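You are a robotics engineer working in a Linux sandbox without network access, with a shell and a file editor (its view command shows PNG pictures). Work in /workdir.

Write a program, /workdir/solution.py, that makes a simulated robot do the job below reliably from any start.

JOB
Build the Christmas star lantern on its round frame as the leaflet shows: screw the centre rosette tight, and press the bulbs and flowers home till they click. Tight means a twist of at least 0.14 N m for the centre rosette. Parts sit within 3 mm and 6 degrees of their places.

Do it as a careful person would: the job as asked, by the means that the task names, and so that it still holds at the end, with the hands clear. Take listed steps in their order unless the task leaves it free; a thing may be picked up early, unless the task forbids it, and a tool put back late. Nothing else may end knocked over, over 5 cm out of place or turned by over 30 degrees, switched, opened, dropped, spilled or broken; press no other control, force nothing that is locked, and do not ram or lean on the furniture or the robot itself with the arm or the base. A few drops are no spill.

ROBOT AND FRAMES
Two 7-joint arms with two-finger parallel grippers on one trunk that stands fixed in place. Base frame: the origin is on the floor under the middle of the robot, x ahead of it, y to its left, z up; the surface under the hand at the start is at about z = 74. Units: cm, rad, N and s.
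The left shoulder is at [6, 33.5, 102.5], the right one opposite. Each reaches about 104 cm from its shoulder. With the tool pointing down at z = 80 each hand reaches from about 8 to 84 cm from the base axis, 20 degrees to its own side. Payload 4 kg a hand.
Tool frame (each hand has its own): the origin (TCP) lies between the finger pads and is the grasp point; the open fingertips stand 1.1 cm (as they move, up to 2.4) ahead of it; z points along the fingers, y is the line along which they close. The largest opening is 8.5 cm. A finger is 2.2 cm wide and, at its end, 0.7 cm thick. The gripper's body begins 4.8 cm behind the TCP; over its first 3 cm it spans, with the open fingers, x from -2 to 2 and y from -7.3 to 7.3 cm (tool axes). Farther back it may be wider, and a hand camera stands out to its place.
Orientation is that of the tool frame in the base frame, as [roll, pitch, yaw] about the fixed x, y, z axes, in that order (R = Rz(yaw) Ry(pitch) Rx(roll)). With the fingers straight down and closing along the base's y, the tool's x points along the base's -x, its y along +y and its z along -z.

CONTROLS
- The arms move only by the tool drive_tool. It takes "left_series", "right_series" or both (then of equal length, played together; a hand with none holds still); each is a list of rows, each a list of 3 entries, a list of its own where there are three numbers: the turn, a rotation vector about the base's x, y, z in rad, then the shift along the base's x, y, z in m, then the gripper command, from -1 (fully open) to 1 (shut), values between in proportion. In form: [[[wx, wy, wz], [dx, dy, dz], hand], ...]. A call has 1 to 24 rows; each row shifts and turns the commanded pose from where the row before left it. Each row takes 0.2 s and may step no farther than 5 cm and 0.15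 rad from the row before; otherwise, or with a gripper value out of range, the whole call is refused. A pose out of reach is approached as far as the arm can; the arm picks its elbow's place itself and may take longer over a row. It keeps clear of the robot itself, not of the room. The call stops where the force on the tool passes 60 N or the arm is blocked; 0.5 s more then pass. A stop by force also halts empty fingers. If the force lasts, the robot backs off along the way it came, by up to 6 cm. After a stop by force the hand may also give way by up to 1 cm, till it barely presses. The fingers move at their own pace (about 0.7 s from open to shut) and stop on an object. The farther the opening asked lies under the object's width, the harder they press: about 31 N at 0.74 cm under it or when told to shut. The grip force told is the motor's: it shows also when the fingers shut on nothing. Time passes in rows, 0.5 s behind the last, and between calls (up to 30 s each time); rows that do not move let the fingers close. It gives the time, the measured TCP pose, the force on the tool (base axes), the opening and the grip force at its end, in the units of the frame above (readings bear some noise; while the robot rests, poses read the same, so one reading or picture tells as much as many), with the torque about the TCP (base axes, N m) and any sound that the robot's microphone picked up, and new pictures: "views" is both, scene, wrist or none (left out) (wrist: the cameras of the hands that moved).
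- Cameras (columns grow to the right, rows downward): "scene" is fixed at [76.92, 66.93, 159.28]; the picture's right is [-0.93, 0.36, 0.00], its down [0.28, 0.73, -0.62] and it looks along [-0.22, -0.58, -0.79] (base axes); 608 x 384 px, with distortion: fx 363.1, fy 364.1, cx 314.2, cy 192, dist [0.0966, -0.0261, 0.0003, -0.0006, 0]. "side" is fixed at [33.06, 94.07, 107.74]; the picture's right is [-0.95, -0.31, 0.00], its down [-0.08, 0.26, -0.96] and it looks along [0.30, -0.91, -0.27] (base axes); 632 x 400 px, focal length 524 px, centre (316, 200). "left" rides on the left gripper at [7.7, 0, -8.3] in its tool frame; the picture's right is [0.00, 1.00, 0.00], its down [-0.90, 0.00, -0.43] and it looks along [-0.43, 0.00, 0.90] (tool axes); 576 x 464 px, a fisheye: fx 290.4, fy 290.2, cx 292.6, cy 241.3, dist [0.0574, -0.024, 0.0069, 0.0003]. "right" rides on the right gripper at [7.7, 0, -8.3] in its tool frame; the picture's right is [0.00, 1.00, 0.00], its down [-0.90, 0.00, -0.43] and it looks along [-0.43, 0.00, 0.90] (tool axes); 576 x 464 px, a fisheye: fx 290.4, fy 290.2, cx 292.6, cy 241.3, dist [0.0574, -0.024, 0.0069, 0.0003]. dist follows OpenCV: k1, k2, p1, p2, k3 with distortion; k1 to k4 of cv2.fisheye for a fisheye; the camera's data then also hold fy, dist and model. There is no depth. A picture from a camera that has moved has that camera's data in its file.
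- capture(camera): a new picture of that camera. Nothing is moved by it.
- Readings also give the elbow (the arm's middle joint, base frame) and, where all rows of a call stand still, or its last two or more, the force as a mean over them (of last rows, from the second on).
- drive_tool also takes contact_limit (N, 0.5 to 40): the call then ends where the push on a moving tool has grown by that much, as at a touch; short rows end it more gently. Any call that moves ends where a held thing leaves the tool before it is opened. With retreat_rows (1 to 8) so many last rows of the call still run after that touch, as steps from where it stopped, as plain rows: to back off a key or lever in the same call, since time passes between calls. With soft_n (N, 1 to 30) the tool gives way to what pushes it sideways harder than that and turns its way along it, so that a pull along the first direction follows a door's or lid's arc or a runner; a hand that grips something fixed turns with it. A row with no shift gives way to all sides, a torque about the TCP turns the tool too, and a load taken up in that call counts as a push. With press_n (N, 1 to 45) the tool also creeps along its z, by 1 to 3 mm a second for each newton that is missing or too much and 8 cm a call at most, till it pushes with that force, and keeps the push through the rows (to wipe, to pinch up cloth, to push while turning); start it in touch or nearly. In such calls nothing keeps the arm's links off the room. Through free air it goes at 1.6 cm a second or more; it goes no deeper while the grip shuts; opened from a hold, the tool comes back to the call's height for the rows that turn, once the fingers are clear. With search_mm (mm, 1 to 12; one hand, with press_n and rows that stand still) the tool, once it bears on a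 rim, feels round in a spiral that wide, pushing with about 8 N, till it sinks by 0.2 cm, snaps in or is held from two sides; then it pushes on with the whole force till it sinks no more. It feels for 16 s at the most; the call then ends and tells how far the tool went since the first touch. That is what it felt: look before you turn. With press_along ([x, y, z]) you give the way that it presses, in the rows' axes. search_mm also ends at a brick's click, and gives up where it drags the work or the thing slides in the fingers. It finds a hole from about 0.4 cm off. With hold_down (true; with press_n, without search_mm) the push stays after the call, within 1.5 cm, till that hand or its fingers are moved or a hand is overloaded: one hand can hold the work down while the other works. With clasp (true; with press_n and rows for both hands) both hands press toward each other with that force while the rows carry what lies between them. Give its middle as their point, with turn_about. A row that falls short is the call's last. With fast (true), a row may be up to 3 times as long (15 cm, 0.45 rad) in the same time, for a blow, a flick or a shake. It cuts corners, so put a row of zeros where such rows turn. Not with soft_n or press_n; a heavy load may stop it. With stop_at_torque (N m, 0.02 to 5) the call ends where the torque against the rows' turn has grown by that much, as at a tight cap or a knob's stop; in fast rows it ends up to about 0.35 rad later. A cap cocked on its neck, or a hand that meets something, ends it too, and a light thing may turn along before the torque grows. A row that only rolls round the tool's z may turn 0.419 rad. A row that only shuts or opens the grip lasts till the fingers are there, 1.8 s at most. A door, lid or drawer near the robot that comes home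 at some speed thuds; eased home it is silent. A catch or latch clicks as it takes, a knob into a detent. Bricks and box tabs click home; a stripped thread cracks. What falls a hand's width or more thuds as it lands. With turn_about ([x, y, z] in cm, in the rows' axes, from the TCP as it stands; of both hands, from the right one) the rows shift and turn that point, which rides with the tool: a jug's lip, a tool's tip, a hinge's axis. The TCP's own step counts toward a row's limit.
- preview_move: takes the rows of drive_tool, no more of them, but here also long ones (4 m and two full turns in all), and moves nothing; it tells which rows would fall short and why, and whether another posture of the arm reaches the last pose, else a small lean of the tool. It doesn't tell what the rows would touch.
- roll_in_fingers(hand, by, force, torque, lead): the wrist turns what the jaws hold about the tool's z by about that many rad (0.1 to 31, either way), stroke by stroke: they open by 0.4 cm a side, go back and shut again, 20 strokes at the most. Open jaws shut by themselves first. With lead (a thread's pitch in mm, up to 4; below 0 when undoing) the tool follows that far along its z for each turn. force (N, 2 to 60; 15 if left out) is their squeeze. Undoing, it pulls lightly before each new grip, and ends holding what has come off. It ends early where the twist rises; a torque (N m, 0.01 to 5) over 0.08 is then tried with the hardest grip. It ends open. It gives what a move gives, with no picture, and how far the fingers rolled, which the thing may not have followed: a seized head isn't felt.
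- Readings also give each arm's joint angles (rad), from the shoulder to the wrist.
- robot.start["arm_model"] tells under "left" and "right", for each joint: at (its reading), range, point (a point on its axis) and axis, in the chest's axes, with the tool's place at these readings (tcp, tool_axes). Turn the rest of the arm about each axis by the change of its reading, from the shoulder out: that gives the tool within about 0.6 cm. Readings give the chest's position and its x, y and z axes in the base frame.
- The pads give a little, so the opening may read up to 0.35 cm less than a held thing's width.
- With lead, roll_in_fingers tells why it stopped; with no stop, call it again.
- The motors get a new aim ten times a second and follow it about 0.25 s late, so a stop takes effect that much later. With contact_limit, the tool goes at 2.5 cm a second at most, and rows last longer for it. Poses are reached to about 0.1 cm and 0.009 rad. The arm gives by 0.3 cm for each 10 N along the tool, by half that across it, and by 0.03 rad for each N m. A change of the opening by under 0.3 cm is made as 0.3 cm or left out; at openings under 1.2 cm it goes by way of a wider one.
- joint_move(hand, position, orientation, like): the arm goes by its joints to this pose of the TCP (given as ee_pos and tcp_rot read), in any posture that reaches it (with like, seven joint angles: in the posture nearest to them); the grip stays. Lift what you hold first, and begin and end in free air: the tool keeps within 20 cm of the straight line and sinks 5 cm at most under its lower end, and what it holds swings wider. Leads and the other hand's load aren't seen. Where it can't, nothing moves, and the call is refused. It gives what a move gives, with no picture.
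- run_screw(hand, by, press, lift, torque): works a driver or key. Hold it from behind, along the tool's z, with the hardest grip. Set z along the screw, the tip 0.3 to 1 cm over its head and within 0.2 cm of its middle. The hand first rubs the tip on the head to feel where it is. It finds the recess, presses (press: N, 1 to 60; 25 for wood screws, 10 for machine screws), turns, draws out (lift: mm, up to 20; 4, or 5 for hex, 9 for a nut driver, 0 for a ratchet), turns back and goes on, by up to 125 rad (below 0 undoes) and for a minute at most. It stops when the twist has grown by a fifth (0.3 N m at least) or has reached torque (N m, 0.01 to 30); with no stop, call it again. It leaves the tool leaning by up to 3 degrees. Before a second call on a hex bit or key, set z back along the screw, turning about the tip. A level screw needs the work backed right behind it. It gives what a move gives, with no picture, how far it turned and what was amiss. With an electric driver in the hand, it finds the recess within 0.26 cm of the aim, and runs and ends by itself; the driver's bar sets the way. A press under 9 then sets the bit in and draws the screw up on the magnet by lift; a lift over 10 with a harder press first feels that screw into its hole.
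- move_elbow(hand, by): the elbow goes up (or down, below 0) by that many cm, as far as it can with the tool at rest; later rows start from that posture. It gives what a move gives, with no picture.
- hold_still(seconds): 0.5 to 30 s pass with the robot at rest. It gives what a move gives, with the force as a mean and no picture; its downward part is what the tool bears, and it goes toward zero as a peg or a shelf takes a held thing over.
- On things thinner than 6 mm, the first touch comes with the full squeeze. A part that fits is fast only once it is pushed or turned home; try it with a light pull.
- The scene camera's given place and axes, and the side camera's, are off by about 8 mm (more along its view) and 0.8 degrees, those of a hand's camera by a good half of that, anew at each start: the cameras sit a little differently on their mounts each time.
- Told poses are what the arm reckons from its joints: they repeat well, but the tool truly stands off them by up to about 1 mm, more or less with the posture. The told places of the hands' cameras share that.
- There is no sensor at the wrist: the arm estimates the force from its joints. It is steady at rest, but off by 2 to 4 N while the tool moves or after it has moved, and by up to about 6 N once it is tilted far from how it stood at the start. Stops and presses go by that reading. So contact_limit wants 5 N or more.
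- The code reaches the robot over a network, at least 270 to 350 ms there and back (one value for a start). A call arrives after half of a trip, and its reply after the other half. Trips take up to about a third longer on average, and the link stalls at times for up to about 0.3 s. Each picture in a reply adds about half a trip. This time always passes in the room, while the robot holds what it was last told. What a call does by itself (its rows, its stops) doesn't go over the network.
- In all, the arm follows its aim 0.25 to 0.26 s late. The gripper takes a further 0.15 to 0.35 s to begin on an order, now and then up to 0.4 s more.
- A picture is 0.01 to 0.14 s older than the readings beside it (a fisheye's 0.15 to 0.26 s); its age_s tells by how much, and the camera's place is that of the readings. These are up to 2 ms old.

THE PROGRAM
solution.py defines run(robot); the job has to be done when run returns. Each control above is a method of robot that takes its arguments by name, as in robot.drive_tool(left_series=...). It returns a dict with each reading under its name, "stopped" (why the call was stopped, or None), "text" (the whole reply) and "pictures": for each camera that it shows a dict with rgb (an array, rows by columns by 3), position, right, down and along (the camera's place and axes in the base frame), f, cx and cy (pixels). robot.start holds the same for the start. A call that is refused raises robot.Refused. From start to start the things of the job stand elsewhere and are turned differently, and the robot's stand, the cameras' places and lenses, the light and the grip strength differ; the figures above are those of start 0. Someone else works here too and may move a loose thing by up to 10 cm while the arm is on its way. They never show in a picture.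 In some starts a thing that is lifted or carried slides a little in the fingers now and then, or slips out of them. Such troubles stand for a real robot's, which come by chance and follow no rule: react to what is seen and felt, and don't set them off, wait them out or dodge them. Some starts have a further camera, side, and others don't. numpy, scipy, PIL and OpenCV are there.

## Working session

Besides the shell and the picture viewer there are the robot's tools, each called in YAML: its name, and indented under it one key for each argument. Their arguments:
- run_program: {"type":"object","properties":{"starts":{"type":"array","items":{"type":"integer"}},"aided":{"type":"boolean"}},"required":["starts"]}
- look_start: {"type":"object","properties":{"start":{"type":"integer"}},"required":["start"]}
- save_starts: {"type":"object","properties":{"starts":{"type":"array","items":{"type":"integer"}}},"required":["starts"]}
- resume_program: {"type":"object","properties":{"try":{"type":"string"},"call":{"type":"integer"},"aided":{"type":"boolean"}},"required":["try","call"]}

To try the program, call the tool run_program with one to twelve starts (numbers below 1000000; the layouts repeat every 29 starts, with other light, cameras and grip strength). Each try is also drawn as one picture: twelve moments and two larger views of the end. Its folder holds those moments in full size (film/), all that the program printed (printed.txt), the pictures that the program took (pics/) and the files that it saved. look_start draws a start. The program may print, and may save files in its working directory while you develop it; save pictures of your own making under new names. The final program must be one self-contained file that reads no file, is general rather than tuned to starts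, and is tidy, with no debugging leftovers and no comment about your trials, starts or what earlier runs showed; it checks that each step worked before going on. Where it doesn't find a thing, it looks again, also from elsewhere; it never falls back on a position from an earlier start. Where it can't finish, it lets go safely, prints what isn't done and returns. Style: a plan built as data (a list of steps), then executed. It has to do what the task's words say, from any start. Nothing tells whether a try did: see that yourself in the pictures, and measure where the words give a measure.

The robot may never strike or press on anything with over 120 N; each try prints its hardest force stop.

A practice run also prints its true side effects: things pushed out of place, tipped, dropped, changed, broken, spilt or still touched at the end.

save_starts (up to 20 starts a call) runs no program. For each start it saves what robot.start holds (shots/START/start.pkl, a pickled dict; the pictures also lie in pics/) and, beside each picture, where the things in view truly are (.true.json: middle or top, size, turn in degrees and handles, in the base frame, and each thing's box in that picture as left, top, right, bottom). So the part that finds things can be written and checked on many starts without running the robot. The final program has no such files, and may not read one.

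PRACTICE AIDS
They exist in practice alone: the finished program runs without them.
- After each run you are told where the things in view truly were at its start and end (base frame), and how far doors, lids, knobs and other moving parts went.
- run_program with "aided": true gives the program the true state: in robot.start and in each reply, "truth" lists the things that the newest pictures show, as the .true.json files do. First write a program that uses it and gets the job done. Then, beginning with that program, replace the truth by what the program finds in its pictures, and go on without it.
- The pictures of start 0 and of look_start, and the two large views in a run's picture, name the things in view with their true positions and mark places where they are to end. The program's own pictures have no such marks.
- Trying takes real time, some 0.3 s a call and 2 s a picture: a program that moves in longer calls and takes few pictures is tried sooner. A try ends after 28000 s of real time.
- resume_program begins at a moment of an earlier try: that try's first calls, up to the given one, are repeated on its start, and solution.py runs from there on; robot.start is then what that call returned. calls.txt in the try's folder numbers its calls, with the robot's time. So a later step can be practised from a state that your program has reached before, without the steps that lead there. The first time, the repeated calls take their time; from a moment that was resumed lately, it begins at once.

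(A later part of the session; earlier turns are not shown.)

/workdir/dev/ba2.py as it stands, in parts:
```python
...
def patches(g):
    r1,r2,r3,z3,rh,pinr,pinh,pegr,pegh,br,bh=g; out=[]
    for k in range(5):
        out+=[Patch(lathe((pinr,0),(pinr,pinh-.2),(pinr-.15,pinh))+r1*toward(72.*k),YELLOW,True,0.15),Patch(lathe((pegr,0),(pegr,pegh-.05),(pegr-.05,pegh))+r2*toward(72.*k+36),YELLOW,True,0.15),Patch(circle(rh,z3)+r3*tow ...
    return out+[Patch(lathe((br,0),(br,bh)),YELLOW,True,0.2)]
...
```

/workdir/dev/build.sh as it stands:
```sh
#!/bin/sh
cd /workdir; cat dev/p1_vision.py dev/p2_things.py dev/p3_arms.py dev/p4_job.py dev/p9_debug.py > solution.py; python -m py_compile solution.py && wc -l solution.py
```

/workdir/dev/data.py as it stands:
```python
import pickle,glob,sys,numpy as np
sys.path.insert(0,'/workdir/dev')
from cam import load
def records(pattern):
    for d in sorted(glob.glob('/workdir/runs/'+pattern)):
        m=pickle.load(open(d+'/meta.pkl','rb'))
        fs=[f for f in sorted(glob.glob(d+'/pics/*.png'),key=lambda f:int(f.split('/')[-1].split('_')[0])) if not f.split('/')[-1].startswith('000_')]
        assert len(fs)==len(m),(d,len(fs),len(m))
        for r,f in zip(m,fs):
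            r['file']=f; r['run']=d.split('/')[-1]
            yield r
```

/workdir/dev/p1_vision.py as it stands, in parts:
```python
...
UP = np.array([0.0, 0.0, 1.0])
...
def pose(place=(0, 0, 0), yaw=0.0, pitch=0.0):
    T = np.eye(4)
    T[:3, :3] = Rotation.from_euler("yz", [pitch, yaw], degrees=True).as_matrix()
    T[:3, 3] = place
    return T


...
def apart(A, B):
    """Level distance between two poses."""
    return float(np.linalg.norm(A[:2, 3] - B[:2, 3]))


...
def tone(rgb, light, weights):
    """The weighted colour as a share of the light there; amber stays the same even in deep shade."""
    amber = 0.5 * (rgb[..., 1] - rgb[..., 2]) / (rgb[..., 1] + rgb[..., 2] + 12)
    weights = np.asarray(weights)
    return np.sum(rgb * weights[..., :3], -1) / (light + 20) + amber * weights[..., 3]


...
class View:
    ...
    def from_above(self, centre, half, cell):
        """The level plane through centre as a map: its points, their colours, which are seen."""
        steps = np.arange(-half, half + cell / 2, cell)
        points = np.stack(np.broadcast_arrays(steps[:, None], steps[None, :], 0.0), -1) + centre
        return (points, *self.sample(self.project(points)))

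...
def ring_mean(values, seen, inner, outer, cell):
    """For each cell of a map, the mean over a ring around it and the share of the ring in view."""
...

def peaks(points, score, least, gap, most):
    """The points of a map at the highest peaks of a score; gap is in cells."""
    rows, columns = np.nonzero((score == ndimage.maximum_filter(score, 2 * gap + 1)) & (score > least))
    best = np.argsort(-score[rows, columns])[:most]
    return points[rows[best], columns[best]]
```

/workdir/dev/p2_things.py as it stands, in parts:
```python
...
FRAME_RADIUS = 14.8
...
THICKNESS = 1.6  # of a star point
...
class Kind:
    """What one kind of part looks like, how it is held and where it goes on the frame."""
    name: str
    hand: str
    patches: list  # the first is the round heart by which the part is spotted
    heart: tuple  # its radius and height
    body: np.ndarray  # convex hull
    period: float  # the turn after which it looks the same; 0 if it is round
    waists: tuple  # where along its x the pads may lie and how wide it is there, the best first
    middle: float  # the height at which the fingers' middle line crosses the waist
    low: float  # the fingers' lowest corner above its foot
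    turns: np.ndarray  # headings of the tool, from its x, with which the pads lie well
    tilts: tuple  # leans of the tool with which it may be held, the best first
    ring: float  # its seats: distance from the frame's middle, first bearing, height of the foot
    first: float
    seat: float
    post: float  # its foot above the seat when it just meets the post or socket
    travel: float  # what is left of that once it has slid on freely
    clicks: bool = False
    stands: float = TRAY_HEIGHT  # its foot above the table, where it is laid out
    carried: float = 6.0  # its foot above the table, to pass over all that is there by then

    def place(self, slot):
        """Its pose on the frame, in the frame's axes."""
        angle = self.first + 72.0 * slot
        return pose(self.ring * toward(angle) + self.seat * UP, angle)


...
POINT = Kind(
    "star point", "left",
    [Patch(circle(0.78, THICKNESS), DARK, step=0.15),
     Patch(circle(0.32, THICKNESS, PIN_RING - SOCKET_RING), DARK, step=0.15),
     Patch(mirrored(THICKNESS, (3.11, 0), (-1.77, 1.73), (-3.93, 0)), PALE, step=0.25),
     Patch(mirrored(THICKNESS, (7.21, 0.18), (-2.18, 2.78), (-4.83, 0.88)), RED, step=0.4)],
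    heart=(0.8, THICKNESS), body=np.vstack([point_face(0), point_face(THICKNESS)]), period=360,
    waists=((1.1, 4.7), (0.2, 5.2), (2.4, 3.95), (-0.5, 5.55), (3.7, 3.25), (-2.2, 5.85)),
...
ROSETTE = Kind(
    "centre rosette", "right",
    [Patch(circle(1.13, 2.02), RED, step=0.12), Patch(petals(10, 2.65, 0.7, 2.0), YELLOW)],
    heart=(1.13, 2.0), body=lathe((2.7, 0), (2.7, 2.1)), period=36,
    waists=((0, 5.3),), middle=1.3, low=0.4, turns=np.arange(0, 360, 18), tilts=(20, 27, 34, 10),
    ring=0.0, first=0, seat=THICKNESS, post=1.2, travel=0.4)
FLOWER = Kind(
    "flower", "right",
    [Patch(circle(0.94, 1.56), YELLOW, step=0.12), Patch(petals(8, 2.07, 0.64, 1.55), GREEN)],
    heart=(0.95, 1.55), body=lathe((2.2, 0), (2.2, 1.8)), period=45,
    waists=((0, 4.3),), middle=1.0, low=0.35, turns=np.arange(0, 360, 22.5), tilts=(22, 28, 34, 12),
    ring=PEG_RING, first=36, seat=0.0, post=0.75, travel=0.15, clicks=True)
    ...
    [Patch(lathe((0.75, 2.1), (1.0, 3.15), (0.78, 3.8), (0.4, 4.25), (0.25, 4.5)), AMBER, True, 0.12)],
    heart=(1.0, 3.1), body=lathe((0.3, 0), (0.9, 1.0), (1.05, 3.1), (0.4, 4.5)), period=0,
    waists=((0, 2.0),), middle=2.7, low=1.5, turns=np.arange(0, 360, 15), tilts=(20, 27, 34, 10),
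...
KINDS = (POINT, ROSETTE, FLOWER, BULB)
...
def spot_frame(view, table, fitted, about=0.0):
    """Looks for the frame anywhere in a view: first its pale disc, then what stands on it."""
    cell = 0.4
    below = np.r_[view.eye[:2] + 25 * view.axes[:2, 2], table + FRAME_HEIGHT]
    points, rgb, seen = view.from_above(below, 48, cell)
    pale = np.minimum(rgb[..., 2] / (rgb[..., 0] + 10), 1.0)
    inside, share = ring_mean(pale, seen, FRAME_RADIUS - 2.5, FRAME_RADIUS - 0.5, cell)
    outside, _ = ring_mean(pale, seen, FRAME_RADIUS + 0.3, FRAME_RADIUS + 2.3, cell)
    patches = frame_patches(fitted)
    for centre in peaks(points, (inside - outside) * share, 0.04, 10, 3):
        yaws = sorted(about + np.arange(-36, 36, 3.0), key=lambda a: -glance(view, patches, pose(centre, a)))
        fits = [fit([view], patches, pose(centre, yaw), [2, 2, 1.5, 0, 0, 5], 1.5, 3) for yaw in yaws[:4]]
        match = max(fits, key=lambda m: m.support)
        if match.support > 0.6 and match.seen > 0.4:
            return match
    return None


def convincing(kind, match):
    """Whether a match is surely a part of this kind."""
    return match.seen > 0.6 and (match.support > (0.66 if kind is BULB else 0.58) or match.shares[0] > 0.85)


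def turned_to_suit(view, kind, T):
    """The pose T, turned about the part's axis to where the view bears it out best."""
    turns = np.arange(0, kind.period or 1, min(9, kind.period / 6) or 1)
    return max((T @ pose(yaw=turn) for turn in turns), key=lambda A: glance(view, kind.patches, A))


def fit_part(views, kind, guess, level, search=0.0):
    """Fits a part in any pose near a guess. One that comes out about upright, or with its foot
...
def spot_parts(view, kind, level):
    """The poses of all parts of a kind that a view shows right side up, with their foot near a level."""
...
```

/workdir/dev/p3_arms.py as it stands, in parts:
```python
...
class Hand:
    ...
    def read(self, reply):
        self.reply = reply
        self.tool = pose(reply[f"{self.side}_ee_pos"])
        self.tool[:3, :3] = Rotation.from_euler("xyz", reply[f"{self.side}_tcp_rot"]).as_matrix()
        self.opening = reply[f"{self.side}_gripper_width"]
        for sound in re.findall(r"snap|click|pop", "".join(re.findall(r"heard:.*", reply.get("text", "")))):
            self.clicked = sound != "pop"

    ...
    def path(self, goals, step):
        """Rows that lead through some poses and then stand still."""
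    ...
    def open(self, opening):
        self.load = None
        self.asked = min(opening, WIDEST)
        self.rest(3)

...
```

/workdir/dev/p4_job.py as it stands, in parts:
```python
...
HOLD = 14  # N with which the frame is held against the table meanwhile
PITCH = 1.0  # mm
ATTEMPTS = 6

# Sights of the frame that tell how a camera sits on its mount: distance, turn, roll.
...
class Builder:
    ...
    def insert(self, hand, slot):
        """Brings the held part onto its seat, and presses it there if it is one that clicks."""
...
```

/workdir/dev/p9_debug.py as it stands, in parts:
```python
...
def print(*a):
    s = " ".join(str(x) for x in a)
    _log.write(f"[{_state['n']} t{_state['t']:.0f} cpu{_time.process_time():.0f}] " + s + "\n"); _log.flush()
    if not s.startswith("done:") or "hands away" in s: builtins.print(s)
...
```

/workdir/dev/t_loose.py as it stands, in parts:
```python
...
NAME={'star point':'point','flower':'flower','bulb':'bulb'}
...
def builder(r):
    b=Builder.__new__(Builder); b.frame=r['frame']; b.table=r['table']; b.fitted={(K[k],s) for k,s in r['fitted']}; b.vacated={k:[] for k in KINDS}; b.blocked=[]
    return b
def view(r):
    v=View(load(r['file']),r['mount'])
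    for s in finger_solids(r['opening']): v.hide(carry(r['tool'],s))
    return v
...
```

View /workdir/dev/m1.png

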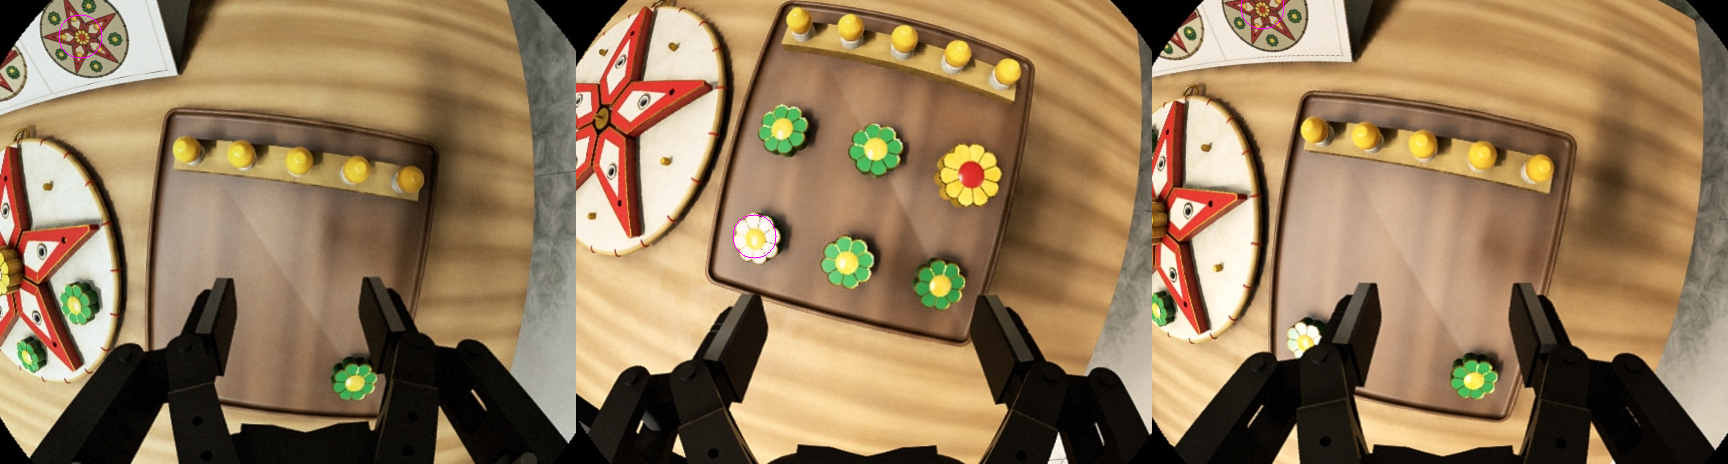

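```bash
cd /workdir; cat > dev/t_x.py <<'E'
import sys; sys.path.insert(0,'dev')
from t_loose import *
rows={}
for r in records('022*'):
    if r['kind'] or r['n']<24 or r['tool'][2,3]<88: continue
    v=view(r); b=builder(r)
    for kind in KINDS:
        level=r['table']+kind.stands
        cell, (radius, height) = 0.15, kind.heart
        points, rgb, seen = v.from_above(np.r_[v.eye[:2] + 20 * v.axes[:2, 2], level + height], 26, cell)
        colour = tone(rgb, ring_mean(rgb.max(2), seen, 0, radius + 0.6, cell)[0], kind.patches[0].colour)
        inside, share = ring_mean(colour, seen, 0, radius - 0.15, cell)
        outside, _ = ring_mean(colour, seen, radius + 0.15, radius + 0.6, cell)
        for heart in peaks(points, (inside - outside) * (share > 0.9), 0.15, 8, 14):
            if np.linalg.norm(heart[:2]-b.frame[:2,3])<15: continue
            i,j=np.rint((heart-points[0,0])[:2]/cell).astype(int)
            m=fit_part([v],kind,turned_to_suit(v,kind,pose(heart-height*UP)),level,0.3)
            if m.seen<0.6: continue
            near=[t['name'] for t in r['truth'] if np.linalg.norm(np.array(t['centre'][:2])-heart[:2])<2.0]
            if kind is ROSETTE: true=not near and len(r['fitted'])<6 and heart[1]<-5 and heart[0]<72 and m.shares[0]>0.8
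            else: true=any(NAME[kind.name] in x for x in near) and (kind is not POINT or m.shares[-1]>0.4)
            rows.setdefault((kind.name,bool(true)),[]).append((inside[i,j],inside[i,j]-outside[i,j],m.support,m.shares[0],m.shares[-1],r['run'][4:],r['n'],near,heart[:2].round(0)))
pickle.dump(rows,open('/tmp/rows.pkl','wb'))
for k,v in sorted(rows.items()):
    a=np.array([x[:5] for x in v]); print(k,len(v),'min',a.min(0).round(2),'p5',np.percentile(a,5,axis=0).round(2),'max',a.max(0).round(2))
    w=sorted(v,key=lambda x:x[2]*(1 if k[1] else -1))[:5]
    for x in w: print('     ',np.round(x[:5],2),*x[5:])
E
python dev/t_x.py
```

```text
('bulb', False) 413 min [0.32 0.15 0.12 0.12 0.12] p5 [0.36 0.16 0.19 0.19 0.19] max [0.69 0.42 1.   1.   1.  ]
      [0.48 0.33 1.   1.   1.  ] start10 133 ['shell flower'] [ 57. -20.]
      [0.45 0.32 1.   1.   1.  ] start10 133 ['shell flower'] [ 49. -19.]
      [0.46 0.34 1.   1.   1.  ] start10 176 ['shell flower'] [ 58. -12.]
      [0.47 0.33 1.   1.   1.  ] start10 176 ['shell flower'] [ 57. -20.]
      [0.45 0.31 1.   1.   1.  ] start10 176 ['shell flower'] [ 49. -19.]
('bulb', True) 220 min [0.58 0.24 0.75 0.52 0.52] p5 [0.59 0.25 0.85 0.59 0.59] max [0.77 0.47 1.   1.   1.  ]
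      [0.65 0.26 0.75 0.75 0.75] start8 295 ['lantern bulb'] [ 75. -28.]
      [0.65 0.27 0.78 0.78 0.78] start8 222 ['lantern bulb'] [ 75. -28.]
      [0.65 0.26 0.79 0.79 0.79] start8 133 ['lantern bulb'] [ 75. -28.]
      [0.63 0.33 0.82 0.57 0.57] start7 273 ['lantern bulb'] [ 76. -22.]
      [0.66 0.37 0.82 0.52 0.52] start7 140 ['lantern bulb'] [ 76. -17.]
('centre rosette', False) 579 min [-0.08  0.15  0.08  0.09  0.  ] p5 [-0.04  0.16  0.12  0.16  0.05] max [0.84 0.6  0.74 1.   0.59]
      [0.01 0.55 0.74 1.   0.47] start11 133 ['shell flower'] [ 48. -29.]
      [0.02 0.58 0.73 1.   0.55] start6 233 ['shell flower'] [ 49. -38.]
      [0.02 0.57 0.73 1.   0.55] start7 140 ['shell flower'] [ 57. -33.]
      [0.02 0.57 0.72 1.   0.51] start7 205 ['shell flower'] [ 57. -33.]
      [-0.01  0.55  0.72  0.97  0.55] start7 183 ['shell flower'] [ 57. -33.]
('centre rosette', True) 5 min [0.63 0.48 0.81 0.9  0.71] p5 [0.63 0.49 0.82 0.9  0.73] max [0.66 0.61 0.92 0.95 0.94]
      [0.66 0.61 0.81 0.95 0.71] start7 140 [] [ 67. -34.]
      [0.65 0.5  0.85 0.95 0.79] start11 133 [] [ 57. -31.]
      [0.64 0.51 0.89 0.93 0.86] start6 133 [] [ 59. -39.]
      [0.64 0.52 0.9  0.91 0.88] start8 133 [] [ 66. -27.]
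      [0.63 0.48 0.92 0.9  0.94] start10 133 [] [ 57. -28.]
('flower', False) 659 min [0.32 0.15 0.06 0.12 0.  ] p5 [0.44 0.19 0.15 0.2  0.  ] max [0.96 0.51 0.52 0.8  0.43]
      [0.65 0.21 0.52 0.53 0.34] start8 249 [] [89.  2.]
      [0.47 0.23 0.48 0.59 0.4 ] start6 283 [] [ 82. -12.]
      [0.51 0.21 0.48 0.55 0.43] start8 249 [] [87. -2.]
      [0.79 0.37 0.47 0.69 0.17] start7 205 ['lantern bulb'] [ 78. -17.]
      [0.72 0.34 0.46 0.8  0.08] start7 34 [] [76. 34.]
('flower', True) 87 min [0.4  0.3  0.46 0.57 0.05] p5 [0.43 0.39 0.65 0.99 0.38] max [0.79 0.8  1.   1.   1.  ]
      [0.46 0.41 0.46 1.   0.05] start10 199 ['shell flower'] [ 49. -11.]
      [0.47 0.38 0.47 1.   0.08] start8 245 ['shell flower'] [ 56. -11.]
      [0.46 0.41 0.5  1.   0.12] start10 133 ['shell flower'] [ 49. -11.]
      [0.45 0.41 0.58 1.   0.26] start10 176 ['shell flower'] [ 49. -11.]
      [0.48 0.39 0.61 1.   0.32] start8 133 ['shell flower'] [ 56. -11.]
('star point', False) 679 min [-0.65  0.26  0.08  0.    0.  ] p5 [-0.49  0.29  0.13  0.25  0.  ] max [-0.08  0.69  0.5   0.84  0.34]
      [-0.28  0.41  0.5   0.5   0.27] start6 69 [] [28. 24.]
      [-0.3   0.4   0.49  0.5   0.3 ] start6 90 [] [28. 24.]
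      [-0.32  0.39  0.49  0.5   0.26] start6 111 [] [28. 24.]
      [-0.29  0.41  0.48  0.5   0.26] start6 48 [] [28. 24.]
      [-0.41  0.29  0.42  0.44  0.1 ] start6 111 [] [48. 21.]
('star point', True) 105 min [-0.36  0.54  0.78  0.97  0.67] p5 [-0.33  0.55  0.85  0.98  0.75] max [-0.03  0.86  1.    1.    1.  ]
      [-0.22  0.79  0.78  1.    0.71] start8 48 ['star point'] [57. 42.]
      [-0.23  0.76  0.79  1.    0.73] start8 27 ['star point'] [57. 42.]
      [-0.19  0.81  0.8   1.    0.7 ] start10 27 ['star point'] [52. 41.]
      [-0.22  0.8   0.82  1.    0.74] start9 27 ['star point'] [57. 38.]
      [-0.18  0.84  0.83  1.    0.77] start11 69 ['star point'] [52. 41.]
```

```bash
cd /workdir; python - <<'E'
s=open('dev/p2_things.py').read()
s=s.replace('''    outside, _ = ring_mean(colour, seen, radius + 0.15, radius + 0.6, cell)
    found = []
    for heart in peaks(points, (inside - outside) * (share > 0.9), 0.15, 8, 14):
        guess = turned_to_suit(view, kind, pose(heart - height * UP))
        match = fit_part([view], kind, guess, level, 0.3)
        fresh = all(apart(match.pose, T) > 1.5 for T in found)
        if fresh and convincing(kind, match) and match.shares[-1] > 0.5:
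            found.append(match.pose)
    return found
''','''    outside, _ = ring_mean(colour, seen, radius + 0.15, radius + 0.6, cell)
    glare = ring_mean(rgb.min(2), seen, radius + 0.15, radius + 0.6, cell)[0] > 175
    found = []
    for at in peaks((inside - outside) * (share > 0.9) * (inside > kind.vivid), 0.15, 8, 12):
        guess = turned_to_suit(view, kind, pose(points[at] - height * UP))
        match = fit_part([view], kind, guess, level, 0.3)
        whole = match.shares[-1] > 0.5 or kind is FLOWER and glare[at]
        if whole and convincing(kind, match) and all(apart(match.pose, T) > 1.5 for T in found):
            found.append(match.pose)
    return found
''')
s=s.replace('''    for centre in peaks(points, (inside - outside) * share, 0.04, 10, 3):
''','''    for centre in (points[at] for at in peaks((inside - outside) * share, 0.04, 10, 3)):
''')
s=s.replace('''    heart: tuple  # its radius and height
''','''    heart: tuple  # its radius and height
    vivid: float  # the least tone of its colour
''')
s=s.replace("heart=(0.8, THICKNESS), body","heart=(0.8, THICKNESS), vivid=-0.6, body")
s=s.replace("heart=(1.13, 2.0), body","heart=(1.13, 2.0), vivid=0.2, body")
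s=s.replace("heart=(0.95, 1.55), body","heart=(0.95, 1.55), vivid=0.2, body")
s=s.replace("heart=(1.0, 3.1), body","heart=(1.0, 3.1), vivid=0.4, body")
open('dev/p2_things.py','w').write(s)
s=open('dev/p1_vision.py').read()
a=s.index('def peaks')
s=s[:a]+'''def peaks(score, least, gap, most):
    """The cells of a map at its highest peaks; gap is in cells."""
    cells = zip(*np.nonzero((score == ndimage.maximum_filter(score, 2 * gap + 1)) & (score > least)))
    return sorted(cells, key=lambda at: -score[at])[:most]
'''
open('dev/p1_vision.py','w').write(s)
s=open('dev/p4_job.py').read()
s=s.replace('''        for kind in KINDS:
            parts = [T for T in spot_parts(view, kind, self.table + kind.stands)
                     if apart(T, self.frame) > FRAME_RADIUS]
''','''        for kind in (kind for kind in KINDS if any((kind, slot) not in self.fitted for slot in range(kind.count))):
            parts = [T for T in spot_parts(view, kind, self.table + kind.stands)
                     if apart(T, self.frame) > FRAME_RADIUS and T[0, 3] < self.frame[0, 3] + LEAFLET]
''')
s=s.replace('''PITCH = 1.0  # mm
''','''PITCH = 1.0  # mm
LEAFLET = 19.0  # what shows this far beyond the frame's middle is only a picture on the leaflet
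''')
open('dev/p4_job.py','w').write(s)
s=open('dev/p2_things.py').read()
s=s.replace('''    clicks: bool = False
''','''    count: int = 5
    clicks: bool = False
''')
s=s.replace("post=1.2, travel=0.4)","post=1.2, travel=0.4, count=1)")
open('dev/p2_things.py','w').write(s)
E
python dev/t_loose.py '022*'; sh dev/build.sh
```

```text
022_start10 133 rosette [ 56.89 -27.57  75.21] 0.0
022_start11 133 rosette [ 56.95 -30.44  75.06] 0.0
022_start6 133 rosette [ 58.41 -39.03  74.99] 8.537736462515939e-07
88 views 1.752981649203734 s each
star point 105 [-0.04 -0.06  0.07] [0.11 0.1  0.03]
flower 87 [-0.08 -0.03  0.09] [0.08 0.07 0.1 ]
bulb 216 [-0.08 -0.04  0.11] [0.09 0.07 0.03]
1329 solution.py
```

```bash
cd /workdir; sh dev/build.sh; python -c "
import ast;ast.parse(open('solution.py').read());print('ok')"; python -m pyflakes solution.py 2>&1 | head; ls runs | tail -3
```

```text
1329 solution.py
ok
python3.13: No module named pyflakes
022_start8
022_start9
023_start11
```

run_program:
  starts: [9,10,6]
  aided: true

```text
start 9: the program ran to its end; ended at 867 s after 455 calls; force stops 0; side effects: none; picture: runs/024_start9/film.png
truly, at the start (base frame, cm): round lantern frame middle [64.1, 5.1, 76.1], turned -91.0 degrees; star point middle [57.4, 46.7, 75.4], turned -91.0 degrees; star point middle [57.6, 38.3, 75.4], turned -88.0 degrees; star point middle [57.9, 29.9, 75.4], turned -85.0 degrees; star point middle [71.2, 43.1, 75.4], turned 89.0 degrees; star point middle [71.5, 34.4, 75.4], turned 92.0 degrees; lantern bulb middle [75.9, -19.7, 77.0], turned -98.0 degrees; shell flower middle [57.0, -18.2, 75.5], turned -98.0 degrees; lantern bulb middle [75.3, -24.1, 77.0], turned -98.0 degrees; shell flower middle [55.9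, -26.1, 75.5], turned -98.0 degrees; lantern bulb middle [74.7, -28.6, 77.0], turned -98.0 degrees; shell flower middle [54.9, -34.0, 75.5], turned -98.0 degrees; lantern bulb middle [74.1, -33.1, 77.0], turned -98.0 degrees; shell flower middle [66.4, -19.4, 75.5], turned -98.0 degrees; lantern bulb middle [73.6, -37.5, 77.0], turned -98.0 degrees; shell flower middle [65.3, -27.3, 75.5], turned -98.0 degrees
truly, at the end (base frame, cm): round lantern frame middle [64.6, 4.9, 76.1], turned -92.0 degrees; star point middle [65.8, -2.6, 76.2], turned -164.0 degrees; star point middle [66.4, 12.1, 76.2], turned -20.0 degrees; star point middle [71.5, 4.6, 76.2], turned -92.0 degrees; star point middle [57.3, 0.5, 76.2], turned 124.0 degrees; star point middle [57.6, 9.6, 76.2], turned 52.0 degrees; lantern bulb middle [75.9, -19.7, 77.0], turned -98.0 degrees; shell flower middle [57.0, -18.2, 75.5], turned -98.0 degrees; lantern bulb middle [75.3, -24.1, 77.0], turned -98.0 degrees; shell flower middle [55.9, -26.1, 75.5], turned -98.0 degrees; lantern bulb middle [74.7, -28.6, 77.0], turned -98.0 degrees; shell flower middle [54.9, -34.0, 75.5], turned -98.0 degrees; lantern bulb middle [74.1, -33.1, 77.0], turned -98.0 degrees; shell flower middle [66.4, -19.4, 75.5], turned -98.0 degrees; lantern bulb middle [73.6, -37.5, 77.0], turned -98.0 degrees; shell flower middle [65.3, -27.3, 75.5], turned -98.0 degrees
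lay star point 1: the star point is no longer where it was seen
set the rosette on its stud: the centre rosette does not sit right
set the rosette on its stud: the centre rosette does not sit right
set the rosette on its stud: the centre rosette does not sit right
screw the rosette tight: the centre rosette does not sit right
press flower 1 home: the frame was not where it had been
press flower 1 home: the frame was not where it had been
press flower 1 home: the frame was not where it had been
press flower 1 home: the frame was not where it had been
press flower 1 home: the frame was not where it had been
press flower 1 home: the frame was not where it had been
done: take the hands away
not done: press flower 1 home; press flower 2 home; press flower 3 home; press flower 4 home; press flower 5 home; press bulb 1 home; press bulb 2 home; press bulb 3 home; press bulb 4 home; press bulb 5 home; check the lantern; take the hands away

start 10: the program ran to its end; ended at 173 s after 99 calls; force stops 0; side effects: none; picture: runs/024_start10/film.png
truly, at the start (base frame, cm): round lantern frame middle [59.4, 11.7, 76.1], turned -90.0 degrees; star point middle [52.5, 49.8, 75.4], turned -92.0 degrees; star point middle [52.7, 41.4, 75.4], turned -89.0 degrees; star point middle [52.9, 32.9, 75.4], turned -86.0 degrees; star point middle [66.3, 46.0, 75.4], turned 88.0 degrees; star point middle [66.5, 37.4, 75.4], turned 91.0 degrees; lantern bulb middle [67.6, -11.4, 77.0], turned -94.0 degrees; shell flower middle [48.6, -11.1, 75.5], turned -94.0 degrees; lantern bulb middle [67.3, -15.9, 77.0], turned -94.0 degrees; shell flower middle [48.0, -19.1, 75.5], turned -94.0 degrees; lantern bulb middle [67.0, -20.4, 77.0], turned -94.0 degrees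; shell flower middle [47.5, -27.0, 75.5], turned -94.0 degrees; lantern bulb middle [66.7, -24.9, 77.0], turned -94.0 degrees; shell flower middle [58.1, -11.7, 75.5], turned -94.0 degrees; lantern bulb middle [66.4, -29.4, 77.0], turned -94.0 degrees; shell flower middle [57.5, -19.7, 75.5], turned -94.0 degrees
truly, at the end (base frame, cm): round lantern frame middle [59.4, 11.7, 76.1], turned -90.0 degrees; star point middle [52.5, 49.8, 75.4], turned -92.0 degrees; star point middle [52.6, 41.3, 75.4], turned -89.0 degrees; star point middle [52.9, 32.9, 75.4], turned -86.0 degrees; star point middle [66.3, 46.0, 75.4], turned 88.0 degrees; star point middle [66.5, 37.4, 75.4], turned 91.0 degrees; lantern bulb middle [67.6, -11.4, 77.0], turned -94.0 degrees; shell flower middle [48.6, -11.1, 75.5], turned -94.0 degrees; lantern bulb middle [67.3, -15.9, 77.0], turned -94.0 degrees; shell flower middle [48.0, -19.1, 75.5], turned -94.0 degrees; lantern bulb middle [67.0, -20.4, 77.0], turned -94.0 degrees; shell flower middle [47.5, -27.0, 75.5], turned -94.0 degrees; lantern bulb middle [66.7, -24.9, 77.0], turned -94.0 degrees; shell flower middle [58.1, -11.7, 75.5], turned -94.0 degrees; lantern bulb middle [66.4, -29.4, 77.0], turned -94.0 degrees; shell flower middle [57.5, -19.7, 75.5], turned -94.0 degrees
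lay star point 1: the frame was not where it had been
lay star point 1: the frame was not where it had been
lay star point 1: the frame was not where it had been
lay star point 1: the frame was not where it had been
lay star point 1: the frame was not where it had been
lay star point 1: the frame was not where it had been
done: take the hands away
not done: lay star point 1; lay star point 2; lay star point 3; lay star point 4; lay star point 5; check the star; set the rosette on its stud; screw the rosette tight; press flower 1 home; press flower 2 home; press flower 3 home; press flower 4 home; press flower 5 home; press bulb 1 home; press bulb 2 home; press bulb 3 home; press bulb 4 home; press bulb 5 home; check the lantern; take the hands away

start 6: the program ran to its end; ended at 980 s after 500 calls; force stops 0; side effects: none; picture: runs/024_start6/film.png
truly, at the start (base frame, cm): round lantern frame middle [59.8, 0.1, 76.1], turned -88.0 degrees; star point middle [53.8, 40.6, 75.4], turned -90.0 degrees; star point middle [54.3, 32.2, 75.4], turned -87.0 degrees; star point middle [54.8, 23.8, 75.4], turned -84.0 degrees; star point middle [67.7, 37.4, 75.4], turned 90.0 degrees; star point middle [68.2, 28.7, 75.4], turned 93.0 degrees; lantern bulb middle [69.9, -23.3, 77.0], turned -96.0 degrees; shell flower middle [50.9, -22.2, 75.5], turned -96.0 degrees; lantern bulb middle [69.4, -27.8, 77.0], turned -96.0 degrees; shell flower middle [50.0, -30.1, 75.5], turned -96.0 degrees; lantern bulb middle [68.8, -32.3, 77.0], turned -96.0 degrees; shell flower middle [49.1, -38.1, 75.5], turned -96.0 degrees; lantern bulb middle [68.3, -36.7, 77.0], turned -96.0 degrees; shell flower middle [60.3, -23.2, 75.5], turned -96.0 degrees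; lantern bulb middle [67.8, -41.2, 77.0], turned -96.0 degrees; shell flower middle [59.4, -31.2, 75.5], turned -96.0 degrees
truly, at the end (base frame, cm): round lantern frame middle [59.2, -0.3, 76.1], turned -87.0 degrees; star point middle [52.2, -5.1, 76.2], turned 129.0 degrees; star point middle [66.1, 0.0, 76.2], turned -87.0 degrees; star point middle [61.0, -7.5, 76.2], turned -160.0 degrees; star point middle [60.3, 7.2, 76.2], turned -15.0 degrees; star point middle [51.8, 4.0, 76.2], turned 56.0 degrees; lantern bulb middle [69.9, -23.3, 77.0], turned -96.0 degrees; shell flower middle [50.9, -22.2, 75.5], turned -96.0 degrees; lantern bulb middle [69.4, -27.8, 77.0], turned -96.0 degrees; shell flower middle [50.0, -30.1, 75.5], turned -96.0 degrees; lantern bulb middle [68.8, -32.3, 77.0], turned -96.0 degrees; shell flower middle [49.1, -38.1, 75.5], turned -96.0 degrees; lantern bulb middle [68.3, -36.7, 77.0], turned -96.0 degrees; shell flower middle [60.3, -23.3, 75.5], turned -89.0 degrees; lantern bulb middle [67.8, -41.2, 77.0], turned -96.0 degrees; shell flower middle [59.4, -31.2, 75.5], turned -96.0 degrees
lay star point 1: the frame was not where it had been
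lay star point 1: the frame was not where it had been
lay star point 1: the frame was not where it had been
lay star point 1: the star point slipped from the fingers
lay star point 1: the star point is no longer where it was seen
screw the rosette tight: the centre rosette does not sit right
screw the rosette tight: the centre rosette does not sit right
screw the rosette tight: the centre rosette does not sit right
screw the rosette tight: the centre rosette is no longer where it was seen
press flower 1 home: the frame was not where it had been
press flower 1 home: the frame was not where it had been
press flower 1 home: the frame was not where it had been
press flower 1 home: the frame was not where it had been
press flower 1 home: the frame was not where it had been
press flower 1 home: the frame was not where it had been
done: take the hands away
not done: press flower 1 home; press flower 2 home; press flower 3 home; press flower 4 home; press flower 5 home; press bulb 1 home; press bulb 2 home; press bulb 3 home; press bulb 4 home; press bulb 5 home; check the lantern; take the hands away
```

```bash
cd /workdir; sed -n 1,22p runs/024_start10/log.txt | cut -c1-220; echo; awk '/check the star/{f=1} f' runs/024_start9/log.txt | cut -c1-200 | head -32; grep -A12 'done: screw' runs/024_start9/log.txt | cut -c1-200
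```

```text
  [3] frame [58.61 11.73 75.63] y-0.0 l0.0 support=0.96
  [11] calibrate [58.51 11.72 75.48] y0.2 l0.0 mount=[-0.18  0.04  0.11 -0.09  0.44 -0.16] error=0.28 support=[0.96 0.96 0.98 0.98 0.97]
[11 t35 cpu2] done: set the left camera
  [15] frame [57.98 11.73 76.51] y0.3 l0.0 support=0.96
  [23] calibrate [58.47 11.69 75.5 ] y-0.0 l0.0 mount=[ 0.31 -0.48  0.92 -0.07  0.01  0.29] error=0.4 support=[0.95 0.89 0.93 0.98 0.96]
[23 t63 cpu2] done: set the right camera
  [27] spotted star p[51.68 41.39 74.7 ]l0 star p[51.8  32.94 74.7 ]l0 star p[67.68 37.43 74.7 ]l0 star p[67.49 45.99 74.7 ]l0 star p[51.51 49.86 74.7 ]l0 cost=[0.13 0.13  inf  inf 0.18] others=0.
  [30] near [51.55 41.35 74.7 ] y1.1 l0.0 support=0.99 seen=1. shares=[1.   1.   1.   0.99]
  [32] near [51.55 41.39 74.7 ] y1.3 l0.0 support=0.72 seen=1. shares=[0.84 1.   0.73 0.61]
  [32] crossed [51.54 41.38 74.63] y1.3 l0.0 over_level=-0.07
  [36] shut [51.55 41.36 74.7 ] y1.2 l0.0 opening=4.67 width=4.7 cost=0.13 off=[ 0.03  0.   -0.04] tilt=[ 1.21 15.   -0.  ]
  [40] held [59.07 11.71 80.08] y-0.3 l0.0 support=0.89 seen=0.95 shares=[0.59 0.92 0.97 0.83] moved=[ 0.04  0.15 -0.    0.12 -0.    0.  ] opening=4.67
  [40] follow [58.47 11.79 75.54] y0.2 l0.0 support=0.95 seen=0.5 moved=[ 0.    0.09  0.04 -0.    0.    0.25]
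  [42] held [65.08 11.76 78.25] y0.2 l0.0 support=0.96 seen=0.96 shares=[0.97 1.   0.94 0.87] moved=[ 0.01 -0.05 -0.   -0.   -0.   -0.02] opening=4.67
  [42] follow [58.51 11.78 75.53] y0.2 l0.0 support=0.9 seen=0.11 moved=[ 0.04 -0.01  0.03  0.    0.   -0.05]
  [45] frame [58.5  11.71 75.51] y0.2 l0.0 support=0.97
[45 t100 cpu7] lay star point 1: the frame was not where it had been
  [49] held [59.05 11.68 80.06] y-0.3 l0.0 support=0.88 seen=0.96 shares=[0.69 1.   0.89 0.84] moved=[-0.01 -0.   -0.   -0.29  0.12 -0.15] opening=4.67
  [49] follow [58.5  11.75 75.57] y0.2 l0.0 support=0.96 seen=0.49 moved=[ 0.01  0.04  0.05 -0.    0.   -0.06]
  [51] held [65.11 11.77 78.2 ] y0.2 l0.0 support=0.94 seen=0.96 shares=[0.91 1.   0.92 0.84] moved=[ 0.05  0.01 -0.    0.22 -0.23  0.05] opening=4.67
  [51] follow [58.51 11.8  75.53] y0.2 l0.0 support=0.9 seen=0.11 moved=[ 0.    0.05  0.03  0.    0.   -0.03]
  [54] frame [58.53 11.71 75.58] y0.2 l0.0 support=0.95

[157 t271 cpu25] done: check the star
  [160] spotted centre[ 64.37 -35.36  74.75]l0 cost=[0.01] others=10.
  [163] near [ 64.31 -35.35  74.75] y28.3 l0.0 support=0.8 seen=1. shares=[0.98 0.67]
  [165] near [ 64.37 -35.37  74.75] y28.9 l0.0 support=0.96 seen=1. shares=[1.   0.93]
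  [165] crossed [ 64.34 -35.35  74.7 ] y28.9 l0.0 over_level=-0.05
  [169] shut [ 64.35 -35.36  74.75] y29.0 l0.0 opening=5.28 width=5.3 cost=0.01 off=[-0.03  0.05 -0.01] tilt=[-6.98 20.    0.  ]
  [173] held [58.47  1.74 80.16] y70.9 l0.0 support=0.62 seen=1. shares=[1.   0.37] moved=[ 0.1  -0.12  0.   -0.23 -0.16  0.97] opening=5.28
  [173] follow [63.28  5.1  75.53] y-1.4 l0.0 support=0.92 seen=0.78 moved=[-0.08 -0.09 -0.01 -0.    0.    0.56]
  [175] held [63.32  5.07 79.48] y69.8 l0.0 support=0.62 seen=1. shares=[1.   0.37] moved=[-0.01  0.06  0.    0.    0.   -1.02] opening=5.28
  [175] follow [63.24  5.13 75.57] y-1.4 l0.0 support=0.89 seen=0.58 moved=[-0.03  0.03  0.02 -0.    0.    0.01]
  [177] stopped stopped in row 11 (right hand): the force on the tool changed by as much as was asked; the commanded pose now lies on the row's line, as far along as the tool got 
  [177] felt [63.23  5.12 77.54] y70.7 l0.2 gap=0.39 hand=F[1.1, 0.7, 1.2] w5.28 [34.8 20.2 -0. ] stopped in row 11 (right hand): the force on the tool changed by as much as was asked; the commanded p
  [181] follow [63.23  5.11 75.48] y-1.4 l0.0 support=0.9 seen=0.89 moved=[-0.01 -0.02 -0.07 -0.    0.    0.02]
  [181] sits [62.86  5.17 77.94] y-2.2 l10.5 support=0.76 seen=1. shares=[1.   0.59] off=[-0.37  0.06  0.79]
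[181 t308 cpu27] set the rosette on its stud: the centre rosette does not sit right
  [185] follow [63.25  5.11 75.53] y-1.4 l0.0 support=0.82 seen=0.9 moved=[ 0.02  0.   -0.02 -0.    0.   -0.  ]
  [185] sits [62.86  5.2  77.97] y-1.3 l11.0 support=0.72 seen=1. shares=[1.   0.53] off=[-0.38  0.09  0.82]
  [187] spotted  cost=[] others=2.
  [189] spotted  cost=[] others=10.
  [191] spotted centre[63.26  5.12 77.53]l0 cost=[0.] others=2.
  [194] near [62.88  5.06 78.04] y-2.5 l8.3 support=0.65 seen=1. shares=[0.97 0.43]
  [196] near [63.44  5.19 78.23] y-1.8 l0.0 support=0.73 seen=1. shares=[0.98 0.56]
  [196] crossed [63.28  5.13 77.52] y-1.8 l0.0 over_level=2.77
  [200] shut [63.26  5.13 77.56] y2.2 l0.0 opening=5.23 width=5.3 cost=0. off=[-0.06  0.09  0.06] tilt=[38.19 20.    0.  ]
  [204] held [58.31  1.56 80.11] y-4.0 l0.0 support=0.62 seen=1. shares=[1.   0.36] moved=[ 0.07 -0.06  0.    0.15 -0.04 -2.57] opening=5.23
  [204] follow [63.43  4.95 75.51] y-1.6 l0.0 support=0.92 seen=0.79 moved=[ 0.18 -0.16 -0.04 -0.    0.   -0.24]
  [206] held [63.44  4.98 79.5 ] y-1.7 l0.0 support=0.61 seen=1. shares=[1.   0.35] moved=[-0.01  0.04 -0.   -0.19  0.07 -0.15] opening=5.23
  [206] follow [63.41  4.98 75.56] y-1.6 l0.0 support=0.91 seen=0.59 moved=[-0.02  0.03  0.01 -0.    0.   -0.01]
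  [208] stopped stopped in row 11 (right hand): the force on the tool changed by as much as was asked; the commanded pose now lies on the row's line, as far along as the tool got 
  [208] felt [63.39  5.01 77.61] y-1.7 l0.0 gap=0.46 hand=F[1.1, 0.1, 0.7] w5.23 [37.2 19.9 -0.1] stopped in row 11 (right hand): the force on the tool changed by as much as was asked; the commanded p
  [212] follow [63.33  4.98 75.54] y-1.7 l0.0 support=0.92 seen=0.91 moved=[-0.08  0.   -0.01 -0.    0.   -0.06]
  [212] sits [62.98  5.03 78.04] y-3.5 l10.1 support=0.74 seen=1. shares=[1.   0.57] off=[-0.35  0.04  0.89]
[379 t757 cpu74] done: screw the rosette tight
  [383] spotted flower[ 65.36 -27.4   74.75]l0 flower[ 66.39 -19.52  74.75]l0 flower[ 56.   -26.17  74.75]l0 flower[ 57.03 -18.3   74.75]l0 cost=[0.26 0.24 0.56 0.43] others=5.
  [386] near [ 66.41 -19.48  74.75] y15.0 l0.0 support=0.98 seen=1. shares=[0.98 0.98]
  [388] near [ 66.45 -19.46  74.75] y14.9 l0.0 support=0.99 seen=1. shares=[1.   0.98]
  [388] crossed [ 66.44 -19.47  74.64] y14.9 l0.0 over_level=-0.11
  [392] shut [ 66.44 -19.47  74.75] y15.0 l0.0 opening=4.25 width=4.3 cost=0.24 off=[0.01 0.01 0.04] tilt=[14.96 22.    0.  ]
  [396] held [67.8   7.45 80.18] y34.5 l0.0 support=0.89 seen=1. shares=[1.  0.8] moved=[ 0.09 -0.11 -0.   -0.13  0.19  0.18] opening=4.25
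  [396] follow [63.82  4.82 75.58] y-1.9 l0.0 support=0.85 seen=0.47 moved=[ 0.04 -0.03  0.03 -0.   -0.   -0.09]
  [398] held [72.78 10.86 77.44] y34.9 l0.0 support=0.9 seen=1. shares=[1.   0.83] moved=[-0.06  0.03 -0.    0.   -0.    0.39] opening=4.25
  [398] follow [63.86  4.86 75.53] y-2.1 l0.0 support=0.88 seen=0.05 moved=[ 0.04  0.05 -0.02 -0.    0.   -0.22]
  [401] frame [63.79  4.87 75.56] y-1.9 l0.0 support=0.93
[401 t792 cpu76] press flower 1 home: the frame was not where it had been
  [405] held [67.79  7.65 80.09] y34.3 l0.0 support=0.87 seen=1. shares=[1.   0.77] moved=[ 0.03  0.03 -0.    0.12 -0.27 -0.13] opening=4.25
```

```bash
cd /workdir; ls; ls dev; wc -l dev/p*.py; cat dev/build.sh
```

```text
__pycache__
dev
pics
runs
shots
solution.py
start0
ba.py
ba2.py
base.py
build.sh
cal0.npy
cal1.npy
cam.py
crop.py
data.py
e1.py
e10.py
e2.py
e3.py
e4.py
e5.py
e6.py
e7.py
e8.py
e9.py
exp.sh
held_truth.py
lib.py
m1.png
m2.png
mont.py
old
p1_vision.py
p2_things.py
p3_arms.py
p4_job.py
p9_debug.py
shape.py
sum.sh
t_held.py
t_held2.py
t_loose.py
t_mask.py
t_shape.py
t_spot.py
t_x.py
truth.py
xhelp.py
  312 dev/p1_vision.py
  168 dev/p2_things.py
  268 dev/p3_arms.py
  519 dev/p4_job.py
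   62 dev/p9_debug.py
 1329 total
#!/bin/sh
cd /workdir; cat dev/p1_vision.py dev/p2_things.py dev/p3_arms.py dev/p4_job.py dev/p9_debug.py > solution.py; python -m py_compile solution.py && wc -l solution.py
```

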